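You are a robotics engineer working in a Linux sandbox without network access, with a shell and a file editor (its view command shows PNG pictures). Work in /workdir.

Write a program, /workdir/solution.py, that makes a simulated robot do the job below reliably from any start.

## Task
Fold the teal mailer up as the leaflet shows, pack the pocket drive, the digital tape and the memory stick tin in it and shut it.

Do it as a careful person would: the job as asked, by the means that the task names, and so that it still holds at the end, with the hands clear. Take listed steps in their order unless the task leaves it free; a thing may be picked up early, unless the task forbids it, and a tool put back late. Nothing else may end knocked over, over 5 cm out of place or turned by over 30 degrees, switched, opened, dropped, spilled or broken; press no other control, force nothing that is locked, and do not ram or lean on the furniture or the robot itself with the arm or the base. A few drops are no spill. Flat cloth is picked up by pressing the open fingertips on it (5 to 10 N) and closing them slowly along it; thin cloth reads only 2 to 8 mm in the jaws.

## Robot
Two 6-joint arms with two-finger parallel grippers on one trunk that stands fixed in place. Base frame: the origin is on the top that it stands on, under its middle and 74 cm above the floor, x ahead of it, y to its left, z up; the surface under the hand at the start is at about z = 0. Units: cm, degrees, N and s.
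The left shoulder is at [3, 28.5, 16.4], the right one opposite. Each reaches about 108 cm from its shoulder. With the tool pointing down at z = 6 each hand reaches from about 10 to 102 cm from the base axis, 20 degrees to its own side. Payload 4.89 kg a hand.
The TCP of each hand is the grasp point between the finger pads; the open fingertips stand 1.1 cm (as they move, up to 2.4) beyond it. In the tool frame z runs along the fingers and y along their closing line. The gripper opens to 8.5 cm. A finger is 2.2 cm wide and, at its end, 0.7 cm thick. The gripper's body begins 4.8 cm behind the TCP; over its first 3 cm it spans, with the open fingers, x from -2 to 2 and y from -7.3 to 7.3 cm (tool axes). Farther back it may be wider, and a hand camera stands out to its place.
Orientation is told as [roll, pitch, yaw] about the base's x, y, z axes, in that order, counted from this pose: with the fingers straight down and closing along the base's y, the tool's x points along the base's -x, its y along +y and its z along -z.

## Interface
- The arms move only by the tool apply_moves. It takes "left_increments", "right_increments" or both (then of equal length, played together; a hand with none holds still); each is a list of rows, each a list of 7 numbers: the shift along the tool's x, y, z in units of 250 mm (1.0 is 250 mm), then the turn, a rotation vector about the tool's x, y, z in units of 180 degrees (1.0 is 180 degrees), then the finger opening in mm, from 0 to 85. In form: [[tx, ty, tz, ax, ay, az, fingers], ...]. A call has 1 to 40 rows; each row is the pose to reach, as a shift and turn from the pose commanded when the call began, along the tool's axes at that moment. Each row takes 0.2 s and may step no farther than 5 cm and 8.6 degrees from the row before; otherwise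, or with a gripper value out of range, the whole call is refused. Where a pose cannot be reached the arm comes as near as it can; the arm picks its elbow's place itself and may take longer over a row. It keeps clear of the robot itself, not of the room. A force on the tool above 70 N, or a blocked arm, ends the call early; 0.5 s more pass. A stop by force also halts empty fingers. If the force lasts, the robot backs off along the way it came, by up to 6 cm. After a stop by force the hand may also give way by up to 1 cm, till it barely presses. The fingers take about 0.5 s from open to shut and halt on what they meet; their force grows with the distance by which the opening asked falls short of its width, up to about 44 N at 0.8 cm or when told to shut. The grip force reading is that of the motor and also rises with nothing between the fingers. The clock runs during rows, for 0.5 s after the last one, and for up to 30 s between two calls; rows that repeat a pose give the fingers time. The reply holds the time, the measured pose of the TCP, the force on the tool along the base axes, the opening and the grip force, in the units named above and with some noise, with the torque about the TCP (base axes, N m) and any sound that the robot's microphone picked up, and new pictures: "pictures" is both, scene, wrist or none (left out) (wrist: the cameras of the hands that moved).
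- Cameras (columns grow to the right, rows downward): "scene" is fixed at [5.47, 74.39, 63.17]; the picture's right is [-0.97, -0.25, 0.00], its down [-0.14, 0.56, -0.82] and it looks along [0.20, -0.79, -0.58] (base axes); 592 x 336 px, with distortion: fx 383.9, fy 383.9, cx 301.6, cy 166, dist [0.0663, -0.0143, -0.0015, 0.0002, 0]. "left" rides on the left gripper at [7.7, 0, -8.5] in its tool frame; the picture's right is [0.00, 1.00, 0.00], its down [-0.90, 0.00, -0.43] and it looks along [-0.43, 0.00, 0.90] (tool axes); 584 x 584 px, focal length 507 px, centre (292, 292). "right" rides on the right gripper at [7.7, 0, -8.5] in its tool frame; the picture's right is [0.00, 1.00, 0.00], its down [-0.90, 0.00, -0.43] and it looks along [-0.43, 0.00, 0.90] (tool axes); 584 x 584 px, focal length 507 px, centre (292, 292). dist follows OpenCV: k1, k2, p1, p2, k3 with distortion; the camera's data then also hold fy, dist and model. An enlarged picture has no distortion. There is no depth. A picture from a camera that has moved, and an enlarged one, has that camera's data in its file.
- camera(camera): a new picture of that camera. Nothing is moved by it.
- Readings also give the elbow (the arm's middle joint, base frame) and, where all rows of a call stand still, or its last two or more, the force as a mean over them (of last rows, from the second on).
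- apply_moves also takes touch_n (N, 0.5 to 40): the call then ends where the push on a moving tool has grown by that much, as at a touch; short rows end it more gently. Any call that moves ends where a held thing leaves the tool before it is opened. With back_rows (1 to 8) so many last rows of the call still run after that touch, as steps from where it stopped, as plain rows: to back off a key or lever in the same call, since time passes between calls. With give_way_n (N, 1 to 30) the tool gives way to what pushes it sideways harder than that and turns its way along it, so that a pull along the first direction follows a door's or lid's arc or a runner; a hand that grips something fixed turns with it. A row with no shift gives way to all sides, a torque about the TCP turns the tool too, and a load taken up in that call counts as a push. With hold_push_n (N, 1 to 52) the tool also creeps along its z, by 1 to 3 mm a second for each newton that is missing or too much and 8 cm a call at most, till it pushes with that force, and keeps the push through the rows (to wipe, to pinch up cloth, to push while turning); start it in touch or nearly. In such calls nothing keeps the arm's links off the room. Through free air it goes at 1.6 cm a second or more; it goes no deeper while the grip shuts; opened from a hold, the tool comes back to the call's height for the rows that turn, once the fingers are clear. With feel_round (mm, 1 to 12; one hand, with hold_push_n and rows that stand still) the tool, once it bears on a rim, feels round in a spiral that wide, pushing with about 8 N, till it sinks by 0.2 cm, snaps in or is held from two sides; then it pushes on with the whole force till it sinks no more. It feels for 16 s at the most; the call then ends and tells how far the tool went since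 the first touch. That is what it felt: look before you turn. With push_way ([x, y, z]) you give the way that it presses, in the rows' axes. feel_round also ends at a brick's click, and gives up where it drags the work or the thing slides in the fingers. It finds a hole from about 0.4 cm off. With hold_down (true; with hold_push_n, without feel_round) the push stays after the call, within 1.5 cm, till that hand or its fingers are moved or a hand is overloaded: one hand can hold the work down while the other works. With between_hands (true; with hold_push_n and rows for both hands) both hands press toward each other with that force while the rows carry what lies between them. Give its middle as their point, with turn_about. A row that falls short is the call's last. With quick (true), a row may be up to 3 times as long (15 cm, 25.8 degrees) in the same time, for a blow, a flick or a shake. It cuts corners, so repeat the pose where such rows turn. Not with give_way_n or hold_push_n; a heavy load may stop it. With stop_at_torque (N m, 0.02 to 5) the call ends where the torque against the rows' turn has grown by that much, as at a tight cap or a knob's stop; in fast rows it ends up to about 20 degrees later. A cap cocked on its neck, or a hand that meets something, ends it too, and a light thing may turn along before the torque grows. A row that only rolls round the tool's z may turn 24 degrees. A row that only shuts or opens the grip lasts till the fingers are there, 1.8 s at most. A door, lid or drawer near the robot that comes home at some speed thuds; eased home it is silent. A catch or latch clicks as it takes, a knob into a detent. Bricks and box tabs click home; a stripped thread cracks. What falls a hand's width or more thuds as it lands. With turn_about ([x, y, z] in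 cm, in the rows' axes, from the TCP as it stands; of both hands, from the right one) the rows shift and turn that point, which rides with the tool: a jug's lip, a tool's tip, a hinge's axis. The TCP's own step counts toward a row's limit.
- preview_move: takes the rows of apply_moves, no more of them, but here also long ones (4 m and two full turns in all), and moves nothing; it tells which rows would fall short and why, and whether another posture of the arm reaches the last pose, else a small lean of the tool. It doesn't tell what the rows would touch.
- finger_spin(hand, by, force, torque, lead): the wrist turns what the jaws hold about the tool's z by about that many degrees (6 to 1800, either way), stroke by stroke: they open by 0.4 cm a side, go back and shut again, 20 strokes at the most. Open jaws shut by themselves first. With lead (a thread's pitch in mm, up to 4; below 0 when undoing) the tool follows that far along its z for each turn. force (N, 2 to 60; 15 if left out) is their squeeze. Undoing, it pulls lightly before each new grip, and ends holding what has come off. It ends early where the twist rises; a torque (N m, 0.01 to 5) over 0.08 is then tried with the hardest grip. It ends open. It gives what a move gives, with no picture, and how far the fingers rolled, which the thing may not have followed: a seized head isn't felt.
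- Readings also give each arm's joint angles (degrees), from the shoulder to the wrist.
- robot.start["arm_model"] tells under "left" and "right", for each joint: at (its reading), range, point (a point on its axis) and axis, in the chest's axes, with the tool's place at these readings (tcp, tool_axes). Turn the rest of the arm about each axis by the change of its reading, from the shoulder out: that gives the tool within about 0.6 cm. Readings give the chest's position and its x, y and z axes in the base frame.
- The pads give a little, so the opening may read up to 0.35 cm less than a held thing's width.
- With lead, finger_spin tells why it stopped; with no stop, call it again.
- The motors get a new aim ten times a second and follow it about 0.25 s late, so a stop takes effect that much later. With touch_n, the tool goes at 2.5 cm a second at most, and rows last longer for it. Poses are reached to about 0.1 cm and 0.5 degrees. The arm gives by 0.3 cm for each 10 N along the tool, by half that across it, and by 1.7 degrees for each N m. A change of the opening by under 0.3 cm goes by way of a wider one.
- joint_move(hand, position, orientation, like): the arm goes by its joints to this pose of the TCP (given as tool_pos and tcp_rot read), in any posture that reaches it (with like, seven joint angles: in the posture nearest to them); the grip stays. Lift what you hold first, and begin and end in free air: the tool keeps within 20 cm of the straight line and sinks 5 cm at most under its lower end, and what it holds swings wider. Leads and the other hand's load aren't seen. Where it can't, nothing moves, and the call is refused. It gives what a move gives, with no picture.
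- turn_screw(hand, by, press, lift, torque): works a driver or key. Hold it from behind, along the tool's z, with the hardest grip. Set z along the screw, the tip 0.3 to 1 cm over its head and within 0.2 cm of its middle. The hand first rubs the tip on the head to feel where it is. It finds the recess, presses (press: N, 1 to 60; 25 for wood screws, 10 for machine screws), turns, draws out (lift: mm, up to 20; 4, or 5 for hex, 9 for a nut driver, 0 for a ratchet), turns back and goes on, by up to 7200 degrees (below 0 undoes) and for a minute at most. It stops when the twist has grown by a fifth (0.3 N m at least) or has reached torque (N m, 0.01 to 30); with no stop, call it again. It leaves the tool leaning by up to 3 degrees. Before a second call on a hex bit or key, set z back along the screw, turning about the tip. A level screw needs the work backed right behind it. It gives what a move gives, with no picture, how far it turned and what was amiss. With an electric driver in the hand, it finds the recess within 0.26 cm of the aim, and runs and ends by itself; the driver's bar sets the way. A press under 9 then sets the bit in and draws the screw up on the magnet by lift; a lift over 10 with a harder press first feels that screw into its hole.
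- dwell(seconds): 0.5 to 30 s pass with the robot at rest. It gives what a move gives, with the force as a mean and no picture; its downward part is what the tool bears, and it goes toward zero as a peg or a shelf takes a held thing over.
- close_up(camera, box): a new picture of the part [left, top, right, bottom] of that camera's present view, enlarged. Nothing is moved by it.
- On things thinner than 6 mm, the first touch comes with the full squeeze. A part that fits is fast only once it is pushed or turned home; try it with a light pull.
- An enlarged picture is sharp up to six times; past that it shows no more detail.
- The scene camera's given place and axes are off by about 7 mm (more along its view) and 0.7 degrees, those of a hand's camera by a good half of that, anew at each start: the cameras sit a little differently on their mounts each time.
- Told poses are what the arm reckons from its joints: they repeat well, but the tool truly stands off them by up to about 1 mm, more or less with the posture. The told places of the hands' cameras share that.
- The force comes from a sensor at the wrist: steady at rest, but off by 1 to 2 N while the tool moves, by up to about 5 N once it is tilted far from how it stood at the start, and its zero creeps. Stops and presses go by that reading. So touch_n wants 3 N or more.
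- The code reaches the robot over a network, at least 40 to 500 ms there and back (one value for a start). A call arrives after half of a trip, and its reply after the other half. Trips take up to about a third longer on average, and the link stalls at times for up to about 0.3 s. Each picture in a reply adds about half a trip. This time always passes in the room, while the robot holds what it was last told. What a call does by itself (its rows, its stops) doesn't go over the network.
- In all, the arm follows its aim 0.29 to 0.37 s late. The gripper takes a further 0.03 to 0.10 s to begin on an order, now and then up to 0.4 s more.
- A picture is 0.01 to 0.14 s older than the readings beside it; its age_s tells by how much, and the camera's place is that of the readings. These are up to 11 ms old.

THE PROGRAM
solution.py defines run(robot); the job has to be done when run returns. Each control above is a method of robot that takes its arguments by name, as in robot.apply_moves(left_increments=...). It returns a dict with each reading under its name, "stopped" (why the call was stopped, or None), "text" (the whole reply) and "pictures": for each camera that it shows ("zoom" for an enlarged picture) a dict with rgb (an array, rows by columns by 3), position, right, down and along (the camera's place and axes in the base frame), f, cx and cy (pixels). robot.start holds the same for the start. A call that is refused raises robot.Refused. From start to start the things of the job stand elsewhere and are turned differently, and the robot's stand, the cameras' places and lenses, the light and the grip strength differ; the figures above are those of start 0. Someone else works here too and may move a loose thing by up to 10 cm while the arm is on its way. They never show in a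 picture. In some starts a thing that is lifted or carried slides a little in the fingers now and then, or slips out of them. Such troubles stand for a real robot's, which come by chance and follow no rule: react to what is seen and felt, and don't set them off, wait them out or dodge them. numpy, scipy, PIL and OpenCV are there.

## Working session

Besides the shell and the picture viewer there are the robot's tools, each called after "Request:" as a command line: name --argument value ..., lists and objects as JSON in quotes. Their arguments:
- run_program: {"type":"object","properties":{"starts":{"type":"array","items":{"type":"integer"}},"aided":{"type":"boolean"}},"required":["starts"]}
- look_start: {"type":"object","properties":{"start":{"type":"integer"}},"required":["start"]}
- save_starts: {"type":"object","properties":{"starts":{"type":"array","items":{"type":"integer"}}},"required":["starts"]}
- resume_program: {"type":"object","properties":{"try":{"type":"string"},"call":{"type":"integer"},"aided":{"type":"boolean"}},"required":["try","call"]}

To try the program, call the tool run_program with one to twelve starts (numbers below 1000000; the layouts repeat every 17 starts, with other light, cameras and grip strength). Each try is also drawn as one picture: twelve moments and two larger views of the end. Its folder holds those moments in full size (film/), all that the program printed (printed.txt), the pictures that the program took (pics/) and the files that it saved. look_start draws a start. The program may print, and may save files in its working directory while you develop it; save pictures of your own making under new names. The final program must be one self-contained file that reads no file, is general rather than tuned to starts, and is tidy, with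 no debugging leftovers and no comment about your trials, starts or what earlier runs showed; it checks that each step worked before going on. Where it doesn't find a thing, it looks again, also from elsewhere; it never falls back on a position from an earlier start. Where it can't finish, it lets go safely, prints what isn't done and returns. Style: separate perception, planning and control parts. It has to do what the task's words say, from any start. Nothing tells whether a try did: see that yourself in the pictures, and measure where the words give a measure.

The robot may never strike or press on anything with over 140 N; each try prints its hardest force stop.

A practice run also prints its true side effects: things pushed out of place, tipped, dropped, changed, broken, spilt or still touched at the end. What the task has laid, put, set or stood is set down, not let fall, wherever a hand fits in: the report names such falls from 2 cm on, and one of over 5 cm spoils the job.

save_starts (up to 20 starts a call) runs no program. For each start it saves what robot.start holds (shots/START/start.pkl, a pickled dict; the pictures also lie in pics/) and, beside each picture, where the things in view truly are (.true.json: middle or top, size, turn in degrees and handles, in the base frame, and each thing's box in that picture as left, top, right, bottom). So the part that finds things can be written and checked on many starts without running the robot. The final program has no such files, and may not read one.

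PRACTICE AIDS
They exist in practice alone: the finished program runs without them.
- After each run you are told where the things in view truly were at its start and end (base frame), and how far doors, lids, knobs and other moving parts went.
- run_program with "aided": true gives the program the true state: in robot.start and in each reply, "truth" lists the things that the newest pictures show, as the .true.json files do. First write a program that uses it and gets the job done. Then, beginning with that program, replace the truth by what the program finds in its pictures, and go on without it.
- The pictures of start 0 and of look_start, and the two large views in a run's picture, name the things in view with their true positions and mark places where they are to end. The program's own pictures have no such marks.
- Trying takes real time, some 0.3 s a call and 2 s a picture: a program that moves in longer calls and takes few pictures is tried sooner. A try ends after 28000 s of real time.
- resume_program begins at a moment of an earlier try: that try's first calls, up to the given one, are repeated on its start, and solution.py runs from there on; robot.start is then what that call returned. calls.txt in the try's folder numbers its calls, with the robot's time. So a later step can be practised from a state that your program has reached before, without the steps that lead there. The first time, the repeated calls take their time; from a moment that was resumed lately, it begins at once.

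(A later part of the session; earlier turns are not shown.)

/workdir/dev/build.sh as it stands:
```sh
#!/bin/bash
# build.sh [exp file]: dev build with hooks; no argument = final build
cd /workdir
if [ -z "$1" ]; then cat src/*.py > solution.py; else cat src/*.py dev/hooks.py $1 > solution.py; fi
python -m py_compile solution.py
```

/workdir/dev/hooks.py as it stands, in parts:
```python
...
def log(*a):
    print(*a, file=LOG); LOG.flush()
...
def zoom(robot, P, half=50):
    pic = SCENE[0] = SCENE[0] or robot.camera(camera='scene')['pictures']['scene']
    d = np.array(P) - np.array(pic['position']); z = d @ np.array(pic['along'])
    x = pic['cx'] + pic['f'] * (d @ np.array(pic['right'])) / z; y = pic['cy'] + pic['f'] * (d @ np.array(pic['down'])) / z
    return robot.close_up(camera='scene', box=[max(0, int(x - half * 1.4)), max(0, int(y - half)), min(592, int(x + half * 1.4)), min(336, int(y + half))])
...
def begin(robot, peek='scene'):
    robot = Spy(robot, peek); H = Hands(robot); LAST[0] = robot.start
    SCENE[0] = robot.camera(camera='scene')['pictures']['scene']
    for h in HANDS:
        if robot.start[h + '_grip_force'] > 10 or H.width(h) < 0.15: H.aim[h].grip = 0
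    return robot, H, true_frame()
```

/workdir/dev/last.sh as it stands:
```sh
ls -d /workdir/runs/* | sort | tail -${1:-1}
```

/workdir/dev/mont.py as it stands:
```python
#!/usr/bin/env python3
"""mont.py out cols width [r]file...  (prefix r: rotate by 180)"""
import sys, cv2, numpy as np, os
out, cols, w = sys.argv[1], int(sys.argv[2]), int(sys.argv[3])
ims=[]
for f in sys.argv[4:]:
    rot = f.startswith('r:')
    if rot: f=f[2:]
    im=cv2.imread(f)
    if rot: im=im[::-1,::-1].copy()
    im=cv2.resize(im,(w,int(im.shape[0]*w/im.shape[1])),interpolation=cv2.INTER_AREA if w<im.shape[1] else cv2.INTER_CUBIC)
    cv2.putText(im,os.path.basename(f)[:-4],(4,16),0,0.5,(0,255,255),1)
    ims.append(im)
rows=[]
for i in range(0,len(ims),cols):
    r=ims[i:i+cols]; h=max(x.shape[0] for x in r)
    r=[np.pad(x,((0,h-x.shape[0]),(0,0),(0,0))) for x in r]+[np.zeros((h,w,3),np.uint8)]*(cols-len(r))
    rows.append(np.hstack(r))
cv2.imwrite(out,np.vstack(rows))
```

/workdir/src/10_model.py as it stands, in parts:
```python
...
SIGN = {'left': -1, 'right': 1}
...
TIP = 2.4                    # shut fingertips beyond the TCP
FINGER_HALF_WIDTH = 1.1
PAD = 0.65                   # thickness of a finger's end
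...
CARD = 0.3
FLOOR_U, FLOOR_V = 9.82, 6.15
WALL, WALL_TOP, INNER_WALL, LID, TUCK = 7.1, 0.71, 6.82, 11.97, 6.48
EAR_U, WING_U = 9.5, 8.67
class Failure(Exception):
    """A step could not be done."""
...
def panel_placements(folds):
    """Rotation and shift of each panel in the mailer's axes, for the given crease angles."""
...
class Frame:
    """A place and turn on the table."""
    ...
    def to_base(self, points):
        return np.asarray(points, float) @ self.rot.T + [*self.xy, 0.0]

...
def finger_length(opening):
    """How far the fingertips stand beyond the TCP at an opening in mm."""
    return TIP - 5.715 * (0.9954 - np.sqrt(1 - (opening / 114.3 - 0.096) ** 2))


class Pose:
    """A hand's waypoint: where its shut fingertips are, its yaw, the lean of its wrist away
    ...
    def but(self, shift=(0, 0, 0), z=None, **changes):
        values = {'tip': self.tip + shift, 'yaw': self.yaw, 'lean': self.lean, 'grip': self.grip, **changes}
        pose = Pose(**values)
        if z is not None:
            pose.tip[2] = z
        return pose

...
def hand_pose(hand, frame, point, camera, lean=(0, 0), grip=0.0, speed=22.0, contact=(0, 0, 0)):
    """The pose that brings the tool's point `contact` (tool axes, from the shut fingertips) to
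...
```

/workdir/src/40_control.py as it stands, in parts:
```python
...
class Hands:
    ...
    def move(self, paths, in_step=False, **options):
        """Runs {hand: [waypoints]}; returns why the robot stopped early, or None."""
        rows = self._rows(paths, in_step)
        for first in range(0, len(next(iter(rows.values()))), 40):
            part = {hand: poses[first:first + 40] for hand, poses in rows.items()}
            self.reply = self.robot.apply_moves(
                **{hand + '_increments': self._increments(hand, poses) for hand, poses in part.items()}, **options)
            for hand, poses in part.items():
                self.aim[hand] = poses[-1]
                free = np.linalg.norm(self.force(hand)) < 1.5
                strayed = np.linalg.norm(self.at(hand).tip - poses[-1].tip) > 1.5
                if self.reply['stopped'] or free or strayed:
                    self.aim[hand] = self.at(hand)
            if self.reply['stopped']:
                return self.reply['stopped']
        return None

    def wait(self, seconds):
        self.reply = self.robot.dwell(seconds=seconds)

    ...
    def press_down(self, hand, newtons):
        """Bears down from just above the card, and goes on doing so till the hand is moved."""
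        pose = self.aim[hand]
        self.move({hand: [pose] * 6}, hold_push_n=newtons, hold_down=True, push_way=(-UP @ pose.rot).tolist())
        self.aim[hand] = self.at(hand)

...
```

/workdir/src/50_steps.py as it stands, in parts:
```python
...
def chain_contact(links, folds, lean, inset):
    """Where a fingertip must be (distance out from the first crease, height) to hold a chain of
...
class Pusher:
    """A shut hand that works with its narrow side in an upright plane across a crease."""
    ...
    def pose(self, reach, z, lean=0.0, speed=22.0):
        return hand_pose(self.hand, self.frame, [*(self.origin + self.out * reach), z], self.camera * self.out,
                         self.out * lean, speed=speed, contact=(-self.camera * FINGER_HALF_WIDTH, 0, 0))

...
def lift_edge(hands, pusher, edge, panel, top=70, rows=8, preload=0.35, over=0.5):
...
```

Request:
resume_program --try "014_start7" --call 20 --aided true

```text
start 7: the program ran to its end; ended at 78 s after 19 calls; force stops 0; side effects: masters front is still touched; picture: runs/015_start7/film.png
truly, at the start (base frame, cm): teal mailer middle [19.6, -12.7, 0.2], turned -78.0 degrees; pocket drive middle [7.8, 25.3, 1.3], turned -84.0 degrees; teal mailer inside top [20.0, -12.6, 0.3], turned -78.0 degrees; digital tape middle [16.4, 26.2, 1.3], turned -84.0 degrees; memory stick tin middle [24.7, 27.0, 1.4], turned -84.0 degrees; leaflet middle [62.0, -7.1, 13.3], turned -89.0 degrees; teal mailer tuck flap middle [47.3, -6.5, 0.2], turned to -0.0 degrees (shut 90.0, open 0.0); teal mailer left lid wing middle [35.9, 2.6, 0.2], turned to 0.0 degrees (shut 90.0, open 0.0); orange t-shirt middle [48.0, 38.9, 4.0], its own corners (two of the hem, then the upper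 outer ends) [[47.6, 30.8, 0.7], [45.7, 38.4, 0.6], [57.8, 40.5, 0.6], [40.7, 32.8, 0.8]], the middle of its top edge [53.3, 48.1, 0.7], 17% lying open; teal mailer lid middle [38.4, -8.5, 0.2], turned to -0.0 degrees (shut 90.0, open 0.0); shirt basket middle [49.0, 38.0, 3.0], turned -90.0 degrees; teal mailer left back ear middle [26.3, 1.4, 0.2], turned to 0.0 degrees (shut 90.0, open 0.0); teal mailer right lid wing middle [40.8, -19.6, 0.2], turned to 0.0 degrees (shut 90.0, open 0.0); teal mailer back wall middle [29.1, -10.6, 0.2], turned to -0.0 degrees (shut 90.0, open 0.0); teal mailer right back ear middle [31.6, -22.6, 0.2], turned to 0.0 degrees (shut 90.0, open 0.0); teal mailer left outer wall middle [16.7, 0.4, 0.2], turned to 0.0 degrees (shut 90.0, open 0.0)
truly, at the end (base frame, cm): teal mailer middle [32.9, -9.1, 0.2], turned -90.0 degrees; pocket drive middle [7.8, 25.3, 1.3], turned -84.0 degrees; teal mailer inside top [33.3, -9.1, 0.4], turned -90.0 degrees; digital tape middle [16.4, 26.2, 1.3], turned -84.0 degrees; memory stick tin middle [24.7, 27.0, 1.4], turned -84.0 degrees; teal mailer front wall middle [25.8, -9.1, 3.7], turned to 74.6 degrees (shut 90.0, open 0.0); teal mailer right front ear middle [25.8, -21.4, 3.5], turned to -1.3 degrees (shut 90.0, open 0.0); teal mailer right outer wall middle [32.9, -22.5, 0.2], turned to -0.0 degrees (shut 90.0, open 0.0); teal mailer right wall top middle [32.9, -26.4, 0.2], turned to -0.0 degrees (shut 90.0, open 0.0); teal mailer left front ear middle [25.8, 3.1, 3.5], turned to -1.3 degrees (shut 90.0, open 0.0); teal mailer tuck flap middle [56.7, -9.1, 10.2], turned to 37.9 degrees (shut 90.0, open 0.0); teal mailer back wall middle [42.6, -9.1, 0.2], turned to 0.6 degrees (shut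 90.0, open 0.0); teal mailer right inner wall middle [32.9, -30.2, 0.2], turned to -0.0 degrees (shut 90.0, open 0.0); teal mailer right back ear middle [42.5, -21.4, 0.2], turned to 0.0 degrees (shut 90.0, open 0.0); teal mailer left outer wall middle [32.9, 4.3, 0.2], turned to 0.0 degrees (shut 90.0, open 0.0); leaflet middle [62.0, -7.1, 13.3], turned -89.0 degrees
truly, parts that move: teal mailer tuck flap turns from 90 (shut) to 0 (open) degrees: -0 at the start, -0 to 78.7 on the way, 37.9 at the end; teal mailer left lid wing turns from 90 (shut) to 0 (open) degrees: 0 at the start, 0 to 0.2 on the way, 0.2 at the end; teal mailer lid turns from 90 (shut) to 0 (open) degrees: -0 at the start, -0 to 57 on the way, 35.6 at the end; teal mailer left back ear turns from 90 (shut) to 0 (open) degrees: 0 at the start, 0 to 0.2 on the way, 0.1 at the end; teal mailer right lid wing turns from 90 (shut) to 0 (open) degrees: 0 at the start, 0 to 0.1 on the way, 0.1 at the end; teal mailer back wall turns from 90 (shut) to 0 (open) degrees: -0 at the start, -0 to 12.3 on the way, 0.6 at the end; teal mailer right back ear turns from 90 (shut) to 0 (open) degrees: 0 at the start, 0 to 0.1 on the way, 0 at the end; teal mailer left outer wall turns from 90 (shut) to 0 (open) degrees: 0 at the start, 0 to 0.9 on the way, 0 at the end
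```

```bash
cd /workdir && d=$(dev/last.sh); cut -c1-230 $d/log.txt; python dev/mont.py tmp/m.png 4 400 $d/pics/*zoom.png
```

```text
start M[20.0, -12.7, 0.2] y-78 t0 F=78 drive[7.8, 25.3, 1.3] y-84 t0 tape[16.4, 26.2, 1.3] y-84 t0 tin[24.7, 27.0, 1.4] y-84 t0
1 begin<run None | 
2 run<<module> 44.6 L(-16.5 22.0 19.94) g0.00 f(0 0 0) R(4.0 -6.4 1.23) g3.60 f(0 1 0)  | 
3 run<<module> 45.9 R(3.9 -6.2 1.19) g0.28 f(0 0 4)  | M[20.1, -12.8, 0.2] y-78 t0 F=90
4 run<<module> 47.8 R(4.0 -6.2 1.21) g0.28 f(1 1 3)  | M[16.6, -9.1, 0.2] y-90 t0
5 run<<module> 49.0 R(3.9 -6.4 1.17) g0.28 f(2 0 11)  | F=75
6 run<<module> 51.9 L(2.4 33.5 0.25) g0.00 f(0 0 1) rf(1 0 8)  | 
7 feel<lift_edge 53.9 L(2.4 33.6 0.01) g0.00 f(0 0 1) stopped in row 7 (left hand): the force on the tool changed by as much as was asked; the commanded pose now li | M[16.5, -9.1, 0.2] y-90 t0
8 feel<lift_edge 57.1 L(2.4 32.8 0.03) g0.00 f(1 1 0) stopped in row 13 (left hand): the force on the tool changed by as much as was asked; the commanded pose now l | M[16.4, -9.1, 0.2] y-90 t0
9 lift_edge<run 59.8 L(2.5 27.5 6.52) g0.00 f(0 4 5) rf(0 -5 0)  | M[16.3, -9.1, 0.2] y-90 t0 T=79
lift True
10 run<<module> 61.5 L(2.5 33.2 0.95) g0.00 f(1 1 1)  | M[16.5, -9.1, 0.2] y-90 t0 T=37
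11 zoom<run None | 
12 run<<module> 66.4 L(2.4 17.8 19.44) g0.00 f(1 3 2) rf(0 -3 1)  | M[16.2, -9.1, 1.7] y-90 t14 F=90 B=12 L=28 T=74
13 zoom<run None | 
14 run<<module> 68.4 L(2.4 10.6 21.72) g0.00 f(0 2 1) rf(1 -2 1)  | M[16.2, -9.1, 2.0] y-90 t17 F=92 L=57 T=58
15 run<<module> 71.9 L(-0.1 -0.2 19.84) g0.00 f(1 0 0) R(4.0 -6.5 1.26) g0.28 f(0 -1 0)  | M[32.9, -9.1, 0.2] y-90 t0 F=75 B=0
16 wait<run 74.5  | 
17 zoom<run None | L=36
18 run<<module> 78.3 L(-0.1 21.9 24.59) g0.00 f(0 0 0)  | T=38
19 zoom<run None | 
```

View /workdir/tmp/m.png

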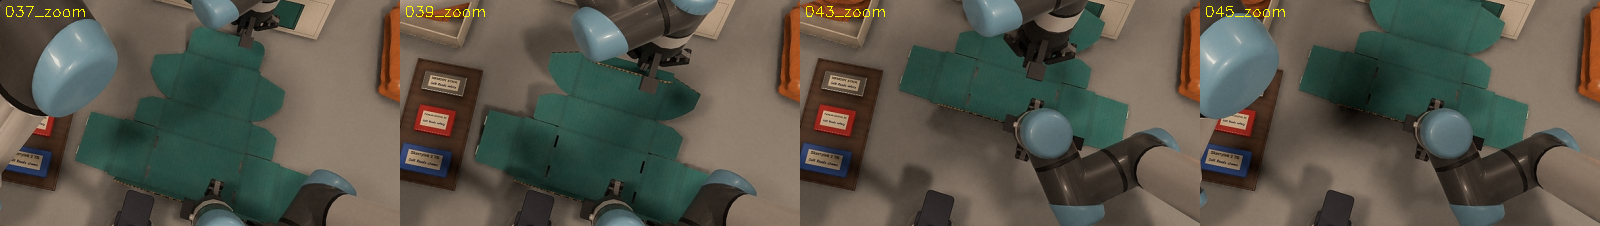

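```bash
cd /workdir
cat >> src/10_model.py <<'E'
def on_panel(name, u, v, folds, outside=CARD / 2):
    """Where the blank's point (u, v) on that panel's outer face is, once it is folded so."""
    rot, shift = panel_placements(folds)[name]
    return rot @ [u, v, CARD / 2 - outside] + shift


E
cat > dev/exp.py <<'E'
def run(robot):
    robot, H, F = begin(robot)
    handle = lambda F, v=-FLOOR_V, z=1.2, grip=0, speed=22, lean=0: hand_pose('right', F, (4, v, 0.15), (1, 0), (0, -lean), grip, speed, contact=(0, 0, z - 0.15))
    F = Frame(16.5, -11, -82)
    P = Pusher('left', F, (0, 1), FLOOR_V, 2.5, camera=-1)
    links = [WALL, LID, TUCK]; E = sum(links)
    H.move({'right': [handle(F, speed=6), handle(F, z=0.95)], 'left': [P.pose(E + 0.7, 15)]})
    H.move({'left': [P.pose(E + 0.7, 2), P.pose(E + 0.7, 0.25, speed=8)]})
    log('lift', lift_edge(H, P, E, TUCK, top=60, rows=7))
    hold = hand_pose('left', F, (-18.5, 2, 0.65), (-1, 0), (-15, 0))
    H.move({'left': [P.pose(E + 0.3, 7), P.pose(E - 2, 13), hold.but(z=13), hold.but(z=2), hold.but(speed=8)]})
    H.press_down('left', 30)
    fo = lambda b, l, t: {'back': b, 'lid': l, 'tuck': t}
    side = lambda k, e, speed=6: hand_pose('right', F, on_panel('tuck', 8.25, 29.2, fo(*k)), (1, 0), (35, 0), 0, speed, contact=(-1.1, 0, -e))
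    entry = lambda u, z, speed=22: hand_pose('right', F, (u, 29, z), (1, 0), (35, 0), 0, speed, contact=(1.1, 0, 0))
    H.move({'right': [handle(F, grip=25), handle(F, grip=25), handle(F, z=10, grip=25), entry(12, 10), entry(12, 2), entry(12, 0.2, 8)]})
    H.move({'right': [entry(8.8, 0.2, 3)]})
    zoom(robot, F.to_base((0, 20, 5)), 50)
    H.move({'right': [side((6, 6, 32), 3), side((15, 13, 36), 3.5), side((28, 13, 36), 3.5), side((40, 13, 36), 3.5)]})
    zoom(robot, F.to_base((0, 10, 5)), 70)
    face = lambda p, v, k, speed=8: hand_pose('right', F, on_panel(p, 4, v, fo(*k)), (0, 1), (0, 15), 0, speed, contact=(-1.1, 0, 0))
    H.move({'right': [face('tuck', 27, (62, 13, 33)), face('lid', 24, (80, 12, 30)), face('lid', 20, (95, 10, 30))]})
    zoom(robot, F.to_base((0, 10, 5)), 70)
    H.move({'right': [face('lid', 15, (108, 5, 30)), face('back', 11.5, (120, 0, 30)), face('back', 11.3, (131, 0, 30)), face('back', 11.3, (142, 0, 30))]})
    H.wait(4)
    zoom(robot, F.to_base((0, 5, 5)), 70)
    H.move({'right': [face('back', 11.5, (b, 0, 30), 10) for b in (120, 100, 80, 60)] + [face('lid', 22, (62, 0, 0), 20)]})
    zoom(robot, F.to_base((0, 5, 5)), 70)
E
dev/build.sh dev/exp.py
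```

```text
(no output)
```

Request:
resume_program --try "015_start7" --call 23 --aided true

```text
start 7: the program ran to its end; ended at 89 s after 20 calls; force stops 0; side effects: masters left inner is still touched; picture: runs/016_start7/film.png
truly, at the start (base frame, cm): teal mailer middle [19.6, -12.7, 0.2], turned -78.0 degrees; pocket drive middle [7.8, 25.3, 1.3], turned -84.0 degrees; teal mailer inside top [20.0, -12.6, 0.3], turned -78.0 degrees; digital tape middle [16.4, 26.2, 1.3], turned -84.0 degrees; memory stick tin middle [24.7, 27.0, 1.4], turned -84.0 degrees; leaflet middle [62.0, -7.1, 13.3], turned -89.0 degrees; teal mailer tuck flap middle [47.3, -6.5, 0.2], turned to -0.0 degrees (shut 90.0, open 0.0); teal mailer left lid wing middle [35.9, 2.6, 0.2], turned to 0.0 degrees (shut 90.0, open 0.0); orange t-shirt middle [48.0, 38.9, 4.0], its own corners (two of the hem, then the upper outer ends) [[47.6, 30.8, 0.7], [45.7, 38.4, 0.6], [57.8, 40.5, 0.6], [40.7, 32.8, 0.8]], the middle of its top edge [53.3, 48.1, 0.7], 17% lying open; teal mailer lid middle [38.4, -8.5, 0.2], turned to -0.0 degrees (shut 90.0, open 0.0); shirt basket middle [49.0, 38.0, 3.0], turned -90.0 degrees; teal mailer left back ear middle [26.3, 1.4, 0.2], turned to 0.0 degrees (shut 90.0, open 0.0); teal mailer right lid wing middle [40.8, -19.6, 0.2], turned to 0.0 degrees (shut 90.0, open 0.0); teal mailer back wall middle [29.1, -10.6, 0.2], turned to -0.0 degrees (shut 90.0, open 0.0); teal mailer right back ear middle [31.6, -22.6, 0.2], turned to 0.0 degrees (shut 90.0, open 0.0); teal mailer left outer wall middle [16.7, 0.4, 0.2], turned to 0.0 degrees (shut 90.0, open 0.0)
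truly, at the end (base frame, cm): teal mailer middle [16.6, -11.1, 0.2], turned -82.0 degrees; pocket drive middle [7.8, 25.3, 1.3], turned -84.0 degrees; teal mailer inside top [17.0, -11.1, 0.3], turned -82.0 degrees; digital tape middle [16.4, 26.2, 1.3], turned -84.0 degrees; memory stick tin middle [24.7, 27.0, 1.4], turned -84.0 degrees; teal mailer left wall top middle [14.1, 6.0, 0.1], turned to -0.9 degrees (shut 90.0, open 0.0); teal mailer left inner wall middle [13.5, 9.8, 0.1], turned to 1.1 degrees (shut 90.0, open 0.0); teal mailer left outer wall middle [14.7, 2.1, 0.2], turned to -0.0 degrees (shut 90.0, open 0.0); teal mailer lid middle [25.4, -9.8, 13.0], turned to 1.0 degrees (shut 90.0, open 0.0); teal mailer left back ear middle [21.7, 2.0, 3.5], turned to -0.7 degrees (shut 90.0, open 0.0); teal mailer tuck flap middle [25.8, -9.8, 21.9], turned to 26.7 degrees (shut 90.0, open 0.0); teal mailer right lid wing middle [27.1, -21.0, 13.0], turned to 0.1 degrees (shut 90.0, open 0.0); teal mailer left front ear middle [8.0, 0.0, 3.5], turned to -1.2 degrees (shut 90.0, open 0.0); teal mailer left lid wing middle [23.7, 1.4, 13.0], turned to 0.2 degrees (shut 90.0, open 0.0); teal mailer back wall middle [23.5, -10.1, 3.6], turned to 77.5 degrees (shut 90.0, open 0.0); teal mailer right back ear middle [25.3, -22.2, 3.5], turned to -0.7 degrees (shut 90.0, open 0.0)
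truly, parts that move: teal mailer tuck flap turns from 90 (shut) to 0 (open) degrees: -0 at the start, -0 to 62.5 on the way, 26.7 at the end; teal mailer left lid wing turns from 90 (shut) to 0 (open) degrees: 0 at the start, 0 to 0.2 on the way, 0.2 at the end; teal mailer lid turns from 90 (shut) to 0 (open) degrees: -0 at the start, -0 to 12.2 on the way, 1 at the end; teal mailer left back ear turns from 90 (shut) to 0 (open) degrees: 0 at the start, -9.1 to 1.4 on the way, -0.7 at the end; teal mailer right lid wing turns from 90 (shut) to 0 (open) degrees: 0 at the start, 0 to 0.1 on the way, 0.1 at the end; teal mailer back wall turns from 90 (shut) to 0 (open) degrees: -0 at the start, -0 to 140.4 on the way, 77.5 at the end; teal mailer right back ear turns from 90 (shut) to 0 (open) degrees: 0 at the start, -9.1 to 0.1 on the way, -0.7 at the end; teal mailer left outer wall turns from 90 (shut) to 0 (open) degrees: 0 at the start, -0.4 to 2.1 on the way, -0 at the end
```

```bash
cd /workdir && d=$(dev/last.sh); cut -c1-230 $d/log.txt; tail -1 $d/calls.txt; python dev/mont.py tmp/m.png 3 450 $d/pics/*zoom.png
```

```text
start M[20.1, -12.8, 0.2] y-78 t0 F=90 drive[7.8, 25.3, 1.3] y-84 t0 tape[16.4, 26.2, 1.3] y-84 t0 tin[24.7, 27.0, 1.4] y-84 t0
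1 begin<run None | 
2 run<<module> 47.7 L(2.4 33.4 14.94) g0.00 f(0 1 0) R(3.9 -6.2 1.21) g0.28 f(5 0 13)  | M[16.6, -11.1, 0.2] y-82 t0
3 run<<module> 49.5 L(2.5 33.5 0.32) g0.00 f(1 0 1) rf(3 2 9)  | M[16.6, -11.0, 0.2] y-82 t0
4 feel<lift_edge 51.8 L(2.4 33.6 0.02) g0.00 f(0 0 2) stopped in row 9 (left hand): the force on the tool changed by as much as was asked; the commanded pose now li | M[16.5, -11.1, 0.2] y-82 t0
5 feel<lift_edge 55.0 L(2.3 32.8 0.03) g0.00 f(0 1 1) stopped in row 13 (left hand): the force on the tool changed by as much as was asked; the commanded pose now l | 
6 lift_edge<run 57.5 L(2.4 29.3 5.84) g0.00 f(0 6 5) rf(0 -7 1)  | M[16.2, -11.2, 0.2] y-82 t0 T=62
lift True
7 run<<module> 62.2 L(-18.5 1.9 0.60) g0.00 f(0 0 0)  | M[16.5, -11.1, 0.2] y-82 t0
8 press_down<run 64.2 L(-18.4 1.9 0.50) g0.00 f(-5 -4 31)  | 
9 run<<module> 68.3 lf(-4 -4 32) R(10.9 29.0 1.11) g0.00 f(0 0 -1)  | T=28
10 run<<module> 70.2 lf(-4 -4 31) R(8.4 28.7 0.85) g0.00 f(3 2 -2)  | M[16.7, -11.1, 0.4] y-81 t2
11 zoom<run None | 
12 run<<module> 74.5 lf(-5 -4 31) R(7.3 18.6 14.71) g0.00 f(0 2 -2)  | M[16.7, -11.1, 0.6] y-81 t2 B=46 L=12 lo=2
13 zoom<run None | 
14 run<<module> 79.3 lf(-4 -4 31) R(4.0 4.8 13.52) g0.00 f(1 2 1)  | M[16.7, -11.1, 0.2] y-81 t0 B=97 L=7 lo=-0
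15 zoom<run None | 
16 run<<module> 81.9 lf(-4 -4 31) R(4.0 3.2 3.46) g0.00 f(2 8 8)  | B=138 L=1 lbe=-3 rbe=-3
17 wait<run 86.5 lf(-3 -5 31) rf(1 5 6)  | M[16.6, -11.1, 0.2] y-82 t0 B=140 lbe=-9 rbe=-9
18 zoom<run None | F=78
19 run<<module> 88.9 lf(-4 -4 31) R(3.9 14.6 13.76) g0.00 f(0 1 0)  | B=78 lbe=-1 rbe=-1
20 zoom<run None | 
43 89.0 s close_up
```

View /workdir/tmp/m.png

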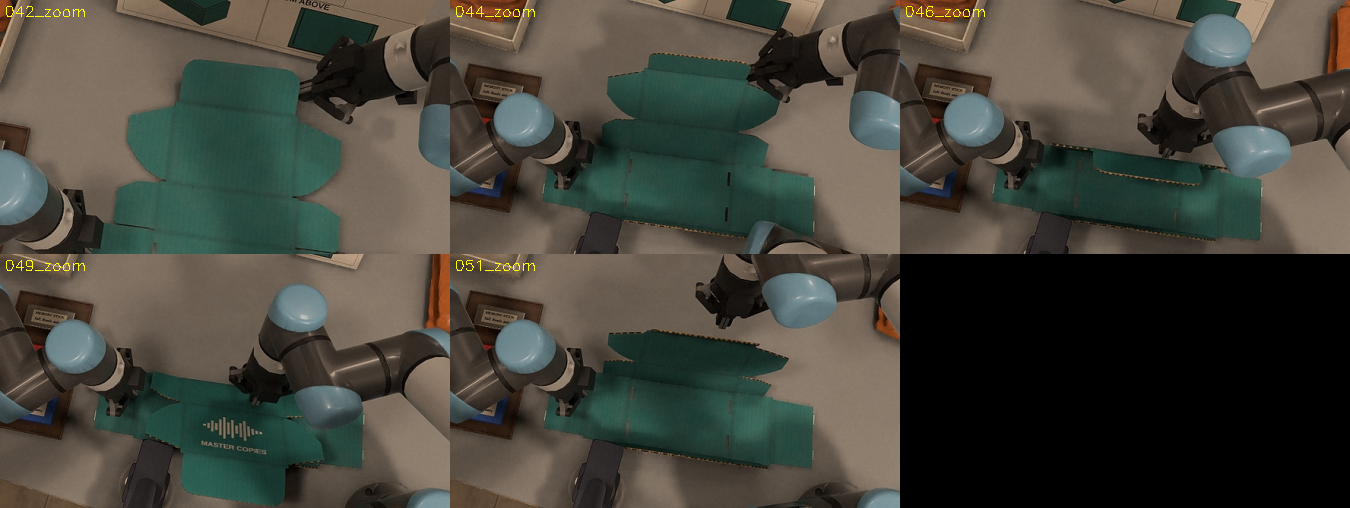

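```bash
cd /workdir && cp dev/exp.py dev/exp_lid.py
cat >> src/50_steps.py <<'E'
def touching(hand, frame, panel, spot, folds, camera, lean, speed=8.0):
    """The pose in which the shut fingertips just touch that spot of a panel's outer face."""
    point = on_panel(panel, *spot, folds)
    normal = frame.rot @ (on_panel(panel, *spot, folds, outside=CARD / 2 + 1) - point)
    pose = hand_pose(hand, frame, point, camera, lean)
    across = np.abs(normal @ pose.rot)
    return pose.but(normal * (FINGER_HALF_WIDTH * across[0] + PAD * across[1]), speed=speed)


E
cat > dev/exp.py <<'E'
def run(robot):
    robot, H, F = begin(robot)
    handle = lambda F, v=-FLOOR_V, z=3, grip=0, speed=22, lean=0: hand_pose('right', F, (4, v, 0.15), (1, 0), (0, -lean), grip, speed, contact=(0, 0, z - 0.15))
    H.move({'left': [H.aim['left'].but(z=14), Pose((33, 22, 16), 0)], 'right': [H.aim['right'].but((3, 0, 0), z=29), handle(F, -6.8, 29, 36), handle(F, -6.8, 10, 36), handle(F, -6.5, 3, 36, 10)]})
    H.move({'right': [handle(F)] * 3})
    F = Frame(33, -9, -90)
    def ear(h, wall, rest, flex):
        s = SIGN[h]; w = 1 if wall == 'back' else -1; name = f'{h} {wall} ear'
        free = lambda u, v, z, speed=22: hand_pose(h, F, (s * u, w * v, z), (0, -1), (45 * s, 0), 0, speed)
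        at = lambda a, speed=7: touching(h, F, name, (s * (EAR_U + 4.2), w * (FLOOR_V + 2.3)), {wall: rest + flex * np.cos(np.radians(a)) * min(1, a / 20), name: a}, (0, -1), (45 * s, 0), speed)
        H.move({h: [free(19.5, 10, 4), free(13.7, 9.6, 2.6, 15)] + [at(a) for a in (1, 20, 40, 60, 80, 100, 120, 132, 141)]})
        H.wait(3.5)
        zoom(robot, F.to_base((s * 8, 0, 5)), 45)
        H.move({h: [at(a, 12) for a in (120, 100, 80, 62)] + [free(19.5, 3, 4)]})
    H.move({'right': [handle(F, speed=8)], 'left': [hand_pose('left', F, (-21, 3, 10), (0, -1), (-45, 0))]})
    ear('left', 'back', 78, 11); ear('left', 'front', 90, 0)
    hold = hand_pose('left', F, (-6.5, -0.6, 0.65), (-1, 0))
    H.move({'right': [handle(F, grip=30), handle(F, grip=30), handle(F, -6.6, z=11, grip=30), hand_pose('right', F, (20, -3, 11), (0, -1), (45, 0)), hand_pose('right', F, (21, 3, 8), (0, -1), (45, 0))],
            'left': [H.aim['left'].but(z=11), hand_pose('left', F, (-17, -2, 11), (-1, 0)), hold.but(z=11), hold.but(z=2), hold.but(speed=8)]})
    H.press_down('left', 30)
    ear('right', 'back', 78, 11); ear('right', 'front', 78, 11)
    zoom(robot, F.to_base((0, 0, 5)), 60)
E
dev/build.sh dev/exp.py
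cat > dev/show.sh <<'E'
cd /workdir; d=$(dev/last.sh); cut -c1-230 $d/log.txt | grep -v '^[0-9]* zoom.*| $'; echo $d; tail -1 $d/calls.txt; python dev/mont.py tmp/m.png ${1:-3} ${2:-450} $d/pics/*zoom.png
E
chmod +x dev/show.sh
```

```text
(no output)
```

Request:
resume_program --try "016_start7" --call 42 --aided true

```text
start 7: the program ran to its end; ended at 141 s after 23 calls; force stops 0; side effects: none; picture: runs/017_start7/film.png
truly, at the start (base frame, cm): teal mailer middle [19.6, -12.7, 0.2], turned -78.0 degrees; pocket drive middle [7.8, 25.3, 1.3], turned -84.0 degrees; teal mailer inside top [20.0, -12.6, 0.3], turned -78.0 degrees; digital tape middle [16.4, 26.2, 1.3], turned -84.0 degrees; memory stick tin middle [24.7, 27.0, 1.4], turned -84.0 degrees; leaflet middle [62.0, -7.1, 13.3], turned -89.0 degrees; teal mailer tuck flap middle [47.3, -6.5, 0.2], turned to -0.0 degrees (shut 90.0, open 0.0); teal mailer left lid wing middle [35.9, 2.6, 0.2], turned to 0.0 degrees (shut 90.0, open 0.0); orange t-shirt middle [48.0, 38.9, 4.0], its own corners (two of the hem, then the upper outer ends) [[47.6, 30.8, 0.7], [45.7, 38.4, 0.6], [57.8, 40.5, 0.6], [40.7, 32.8, 0.8]], the middle of its top edge [53.3, 48.1, 0.7], 17% lying open; teal mailer lid middle [38.4, -8.5, 0.2], turned to -0.0 degrees (shut 90.0, open 0.0); shirt basket middle [49.0, 38.0, 3.0], turned -90.0 degrees; teal mailer left back ear middle [26.3, 1.4, 0.2], turned to 0.0 degrees (shut 90.0, open 0.0); teal mailer right lid wing middle [40.8, -19.6, 0.2], turned to 0.0 degrees (shut 90.0, open 0.0); teal mailer back wall middle [29.1, -10.6, 0.2], turned to -0.0 degrees (shut 90.0, open 0.0); teal mailer right back ear middle [31.6, -22.6, 0.2],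 turned to 0.0 degrees (shut 90.0, open 0.0); teal mailer left outer wall middle [16.7, 0.4, 0.2], turned to 0.0 degrees (shut 90.0, open 0.0)
truly, at the end (base frame, cm): teal mailer middle [31.0, -1.2, 0.2], turned -105.0 degrees; pocket drive middle [7.8, 25.3, 1.3], turned -84.0 degrees; teal mailer inside top [31.4, -1.3, 0.3], turned -105.0 degrees; digital tape middle [16.4, 26.2, 1.3], turned -84.0 degrees; memory stick tin middle [24.7, 27.0, 1.4], turned -84.0 degrees; teal mailer left front ear middle [27.5, 12.4, 3.5], turned to -1.2 degrees (shut 90.0, open 0.0); teal mailer left back ear middle [38.3, 7.2, 4.3], turned to 77.8 degrees (shut 90.0, open 0.0); teal mailer left outer wall middle [34.5, 11.7, 0.2], turned to 0.4 degrees (shut 90.0, open 0.0); teal mailer front wall middle [24.3, 0.5, 3.6], turned to 77.2 degrees (shut 90.0, open 0.0); teal mailer right inner wall middle [25.6, -21.7, 0.2], turned to 0.1 degrees (shut 90.0, open 0.0); teal mailer left wall top middle [35.5, 15.5, 0.2], turned to -0.8 degrees (shut 90.0, open 0.0); teal mailer left lid wing middle [44.5, 6.9, 12.4], turned to 0.4 degrees (shut 90.0, open 0.0); teal mailer right wall top middle [26.6, -18.0, 0.2], turned to 0.1 degrees (shut 90.0, open 0.0); teal mailer back wall middle [38.2, -3.2, 3.5], turned to 68.6 degrees (shut 90.0, open 0.0); teal mailer right back ear middle [35.0, -15.0, 3.4], turned to 1.4 degrees (shut 90.0, open 0.0); teal mailer lid middle [41.6, -4.0, 12.4], turned to 0.1 degrees (shut 90.0, open 0.0)
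truly, parts that move: teal mailer tuck flap turns from 90 (shut) to 0 (open) degrees: -0 at the start, -0 to 62.5 on the way, 26.7 at the end; teal mailer left lid wing turns from 90 (shut) to 0 (open) degrees: 0 at the start, 0 to 0.4 on the way, 0.4 at the end; teal mailer lid turns from 90 (shut) to 0 (open) degrees: -0 at the start, -0 to 12.2 on the way, 0.1 at the end; teal mailer left back ear turns from 90 (shut) to 0 (open) degrees: 0 at the start, -9.1 to 138 on the way, 77.8 at the end; teal mailer right lid wing turns from 90 (shut) to 0 (open) degrees: 0 at the start, -1.5 to 0.1 on the way, -1.5 at the end; teal mailer back wall turns from 90 (shut) to 0 (open) degrees: -0 at the start, -0 to 140.4 on the way, 68.6 at the end; teal mailer right back ear turns from 90 (shut) to 0 (open) degrees: 0 at the start, -9.1 to 3.7 on the way, 1.4 at the end; teal mailer left outer wall turns from 90 (shut) to 0 (open) degrees: 0 at the start, -0.4 to 2.1 on the way, 0.4 at the end
```

```bash
/workdir/dev/show.sh
```

```text
start M[16.6, -11.1, 0.2] y-82 t0 B=78 T=27 drive[7.8, 25.3, 1.3] y-84 t0 tin[24.7, 27.0, 1.4] y-84 t0
1 begin<run None | 
2 run<<module> 94.7 L(-30.5 21.0 14.96) g0.00 f(1 0 1) R(4.1 -6.5 3.04) g3.60 f(1 1 1)  | F=78 tape[16.4, 26.2, 1.3] y-84 t0
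3 run<<module> 96.1 R(3.9 -6.2 3.00) g0.28 f(1 -1 6)  | F=90 B=74
4 run<<module> 99.0 L(-21.0 3.0 10.03) g0.00 f(0 -1 0) R(3.9 -6.1 3.03) g0.28 f(0 1 0)  | M[33.0, -9.0, 0.2] y-90 t0 B=71
5 ear<run 103.8 L(-7.1 3.3 3.51) g0.00 f(-1 -1 1)  | M[33.1, -9.1, 0.2] y-91 t0 B=74 lbe=138
6 wait<ear 107.9  | M[33.1, -9.1, 0.2] y-90 t0 B=69 lbe=136
8 ear<run 109.9 L(-19.5 2.8 4.00) g0.00 f(0 0 0)  | M[33.1, -9.0, 0.2] y-90 t0 lbe=78
9 ear<run 111.0 L(-19.5 -3.3 4.00) g0.00 f(0 -1 0) left hand out of reach, approached as far as the arm can: row 2 (row 2: the arm would meet the robot's body; s | 
10 wait<ear 115.1  | 
12 ear<run 117.9 L(-19.5 -3.1 3.94) g0.00 f(0 0 0)  | 
13 run<<module> 121.4 L(-17.1 -2.1 11.01) g0.00 f(0 0 1) R(15.6 -4.1 10.95) g0.00 f(0 1 -1) right hand out of reach, approached as far as the arm can: row 14 (row 14: the arm would meet the robot's body | 
14 press_down<run 123.4 L(-17.1 -2.2 7.65) g0.00 f(1 0 1)  | 
15 ear<run 128.3 R(12.9 8.7 3.51) g0.00 f(0 1 -1)  | M[31.2, -1.3, 0.3] y-104 t1 F=77 rbe=4 rw=-2
16 wait<ear 132.4  | 
18 ear<run 134.4 R(25.0 11.9 4.02) g0.00 f(-1 1 -1)  | M[31.0, -1.2, 0.2] y-105 t0 rbe=1
19 ear<run 135.6 R(26.2 7.9 3.94) g0.00 f(0 0 -1) right hand out of reach, approached as far as the arm can: row 2 (row 2: the arm would meet the robot's body;  | 
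20 wait<ear 139.7  | 
22 ear<run 140.7 R(25.9 7.8 3.93) g0.00 f(0 0 -1) right hand out of reach, approached as far as the arm can: row 1 (row 1: the arm would meet the robot's body;  | 
/workdir/runs/017_start7
65 140.8 s close_up
```

View /workdir/tmp/m.png

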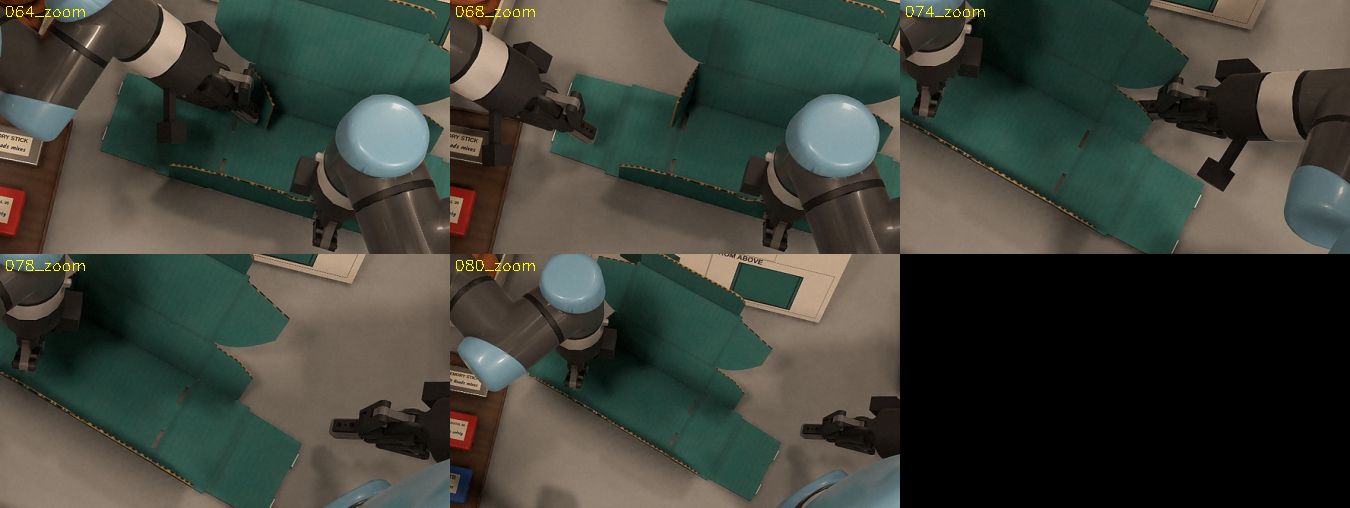

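```bash
cd /workdir
python - <<'E'
s=open('src/40_control.py').read()
s=s.replace("""                return self.reply['stopped']
""","""                return self.reply['stopped']
            if 'out of reach' in self.reply['text']:
                raise Failure('a hand could not get where it had to go')
""")
open('src/40_control.py','w').write(s)
E
cat > dev/exp.py <<'E'
def run(robot):
    robot, H, F = begin(robot)
    handle = lambda F, v=-FLOOR_V, z=3, grip=0, speed=22, lean=0: hand_pose('right', F, (4, v, 0.15), (1, 0), (0, -lean), grip, speed, contact=(0, 0, z - 0.15))
    F = Frame(37, -8, -90)
    def ear(h, wall, rest, flex):
        s = SIGN[h]; w = 1 if wall == 'back' else -1; name = f'{h} {wall} ear'; lean = (45 * s, 0) if w > 0 else (0, 0)
        free = lambda u, v, z, speed=22: hand_pose(h, F, (s * u, w * v, z), (0, -1), lean, 0, speed)
        at = lambda a, speed=7: touching(h, F, name, (s * (EAR_U + 4.2), w * (FLOOR_V + 2.3)), {wall: rest + flex * np.cos(np.radians(a)) * min(1, a / 20), name: a}, (0, -1), lean, speed)
        way = [free(19.5, 10.5, 4), free(13.7, 10, 2.6, 15)] if w > 0 else [free(14, 10.5, 10), free(13.7, 10, 2.6, 15)]
        H.move({h: way + [at(a) for a in (1, 20, 40, 60, 80, 100, 120, 133, 144)]})
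        H.wait(3.5)
        H.move({h: [at(a, 12) for a in (120, 100, 80, 62)] + [free(17, 3, 5), free(17, 2, 10)]})
    H.move({'right': [handle(F, speed=8)], 'left': [H.aim['left'].but((4, 0, 0), z=10)]})
    ear('left', 'front', 90, 0)
    hold = hand_pose('left', F, (-6.5, -0.6, 0.65), (-1, 0))
    H.move({'right': [handle(F, grip=30), handle(F, grip=30), handle(F, -6.6, z=11, grip=30), hand_pose('right', F, (20, 2, 11), (0, -1), (45, 0))],
            'left': [hand_pose('left', F, (-17, -2, 11), (-1, 0)), hold.but(z=11), hold.but(z=2), hold.but(speed=8)]})
    H.press_down('left', 30)
    ear('right', 'back', 73, 10); ear('right', 'front', 78, 11)
    zoom(robot, F.to_base((0, 0, 5)), 60)
    h = 'right'; s = 1
    P = Pusher(h, F, (s, 0), FLOOR_U, -1.0); links = [WALL, WALL_TOP, INNER_WALL]; E = sum(links)
    H.move({h: [P.pose(E + 0.8, 10), P.pose(E + 0.8, 2), P.pose(E + 0.8, 0.25, speed=8)]})
    log('lift', lift_edge(H, P, E, INNER_WALL, top=70))
    H.move({h: [P.pose(E + 0.5, 7, 15), P.pose(E - 0.3, 1.6, 30, 10)]})
    key = [((0, 0, 33), 2.4), ((14, 10, 45), 2.8), ((35, 12, 45), 2.8), ((55, 12, 42), 3.5), ((75, 10, 38), 5), ((88, 8, 33), 6.2)]
    H.move({h: [P.pose(*chain_contact(links, k, 30, e), 30, 7) for k, e in key]})
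    zoom(robot, F.to_base((8, 0, 5)), 45)
    H.move({h: [P.pose(-0.8, 8.4, 28, 3), P.pose(-1.3, 7.9, 15, 3), P.pose(-1.5, 7.45, 0, 3)]})
    zoom(robot, F.to_base((8, 0, 5)), 45)
    H.wait(2)
    H.move({h: [P.pose(-2.2, 9.2, 10, 5)]})
    def jaw(u, z, lean, g, speed=4):
        return hand_pose(h, F, (s * u, -1.0, z), (0, -1), (s * lean, 0), g, speed, contact=(0, s * g / 20, finger_length(g) - TIP))
    H.move({h: [jaw(7.8, 9.0, 25, 0)]})
    zoom(robot, F.to_base((8, 0, 5)), 45)
    H.move({h: [jaw(7.8 - g / 33, 9.0, 25, g, 10) for g in (12, 24, 36, 48, 60)]})
    H.move({h: [jaw(4.7, 7.3, 20, 60), jaw(4.7, 5.5, 12, 56)]})
    zoom(robot, F.to_base((8, 0, 5)), 45)
    H.move({h: [jaw(5.3, 4.0, 5, 48), jaw(5.9, 3.5, 2, 42), jaw(6.5, 3.2, 0, 35)]})
    zoom(robot, F.to_base((8, 0, 5)), 45)
    H.move({h: [jaw(10 - g / 10, 3.0, 0, g) for g in (30, 25, 20, 15, 10)]})
    H.move({h: [jaw(9.48, 3.0, 0, 0)] * 3})
    zoom(robot, F.to_base((8, 0, 5)), 45)
E
dev/build.sh dev/exp.py
```

```text
(no output)
```

Request:
resume_program --try "017_start7" --call 50 --aided true

```text
start 7: the program ran to its end; ended at 194 s after 35 calls; force stops 0; side effects: masters is still touched; masters right front ear is still touched; masters right inner is still touched; picture: runs/018_start7/film.png
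truly, at the start (base frame, cm): teal mailer middle [19.6, -12.7, 0.2], turned -78.0 degrees; pocket drive middle [7.8, 25.3, 1.3], turned -84.0 degrees; teal mailer inside top [20.0, -12.6, 0.3], turned -78.0 degrees; digital tape middle [16.4, 26.2, 1.3], turned -84.0 degrees; memory stick tin middle [24.7, 27.0, 1.4], turned -84.0 degrees; leaflet middle [62.0, -7.1, 13.3], turned -89.0 degrees; teal mailer tuck flap middle [47.3, -6.5, 0.2], turned to -0.0 degrees (shut 90.0, open 0.0); teal mailer left lid wing middle [35.9, 2.6, 0.2], turned to 0.0 degrees (shut 90.0, open 0.0); orange t-shirt middle [48.0, 38.9, 4.0], its own corners (two of the hem, then the upper outer ends) [[47.6, 30.8, 0.7], [45.7, 38.4, 0.6], [57.8, 40.5, 0.6], [40.7, 32.8, 0.8]], the middle of its top edge [53.3, 48.1, 0.7], 17% lying open; teal mailer lid middle [38.4, -8.5, 0.2], turned to -0.0 degrees (shut 90.0, open 0.0); shirt basket middle [49.0, 38.0, 3.0], turned -90.0 degrees; teal mailer left back ear middle [26.3, 1.4, 0.2], turned to 0.0 degrees (shut 90.0, open 0.0); teal mailer right lid wing middle [40.8, -19.6, 0.2], turned to 0.0 degrees (shut 90.0, open 0.0); teal mailer back wall middle [29.1, -10.6, 0.2], turned to -0.0 degrees (shut 90.0, open 0.0); teal mailer right back ear middle [31.6, -22.6, 0.2], turned to 0.0 degrees (shut 90.0, open 0.0); teal mailer left outer wall middle [16.7, 0.4, 0.2], turned to 0.0 degrees (shut 90.0, open 0.0)
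truly, at the end (base frame, cm): teal mailer middle [37.1, -8.0, 0.2], turned -90.0 degrees; pocket drive middle [7.8, 25.3, 1.3], turned -84.0 degrees; teal mailer inside top [37.5, -8.0, 0.3], turned -90.0 degrees; digital tape middle [16.4, 26.2, 1.3], turned -84.0 degrees; memory stick tin middle [24.7, 27.0, 1.4], turned -84.0 degrees; teal mailer right inner wall middle [37.1, -18.9, 7.2], turned to 104.0 degrees (shut 90.0, open 0.0); teal mailer right outer wall middle [37.1, -20.0, 3.1], turned to 54.4 degrees (shut 90.0, open 0.0); teal mailer right front ear middle [32.4, -16.9, 4.2], turned to 103.1 degrees (shut 90.0, open 0.0); teal mailer right wall top middle [37.1, -22.2, 6.2], turned to 10.0 degrees (shut 90.0, open 0.0); teal mailer left front ear middle [32.5, 1.8, 4.3], turned to 83.6 degrees (shut 90.0, open 0.0); teal mailer left back ear middle [42.1, 2.0, 4.4], turned to 77.7 degrees (shut 90.0, open 0.0); teal mailer left outer wall middle [37.1, 5.4, 0.2], turned to 0.1 degrees (shut 90.0, open 0.0); teal mailer front wall middle [29.9, -8.0, 3.5], turned to 71.8 degrees (shut 90.0, open 0.0); teal mailer back wall middle [44.7, -8.1, 3.4], turned to 66.7 degrees (shut 90.0, open 0.0); teal mailer left wall top middle [37.1, 9.2, 0.2], turned to -0.8 degrees (shut 90.0, open 0.0); teal mailer right lid wing middle [48.4, -19.4, 12.2], turned to 0.1 degrees (shut 90.0, open 0.0)
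truly, parts that move: teal mailer tuck flap turns from 90 (shut) to 0 (open) degrees: -0 at the start, -0 to 26.7 on the way, 26.7 at the end; teal mailer left lid wing turns from 90 (shut) to 0 (open) degrees: 0 at the start, 0 to 0.4 on the way, 0.4 at the end; teal mailer lid turns from 90 (shut) to 0 (open) degrees: -0 at the start, -0 to 1 on the way, 0.3 at the end; teal mailer left back ear turns from 90 (shut) to 0 (open) degrees: 0 at the start, -0.7 to 138 on the way, 77.7 at the end; teal mailer right lid wing turns from 90 (shut) to 0 (open) degrees: 0 at the start, 0 to 0.1 on the way, 0.1 at the end; teal mailer back wall turns from 90 (shut) to 0 (open) degrees: -0 at the start, -0 to 77.5 on the way, 66.7 at the end; teal mailer right back ear turns from 90 (shut) to 0 (open) degrees: 0 at the start, -0.7 to 144.7 on the way, 104.4 at the end; teal mailer left outer wall turns from 90 (shut) to 0 (open) degrees: 0 at the start, 0 to 0.1 on the way, 0.1 at the end
```

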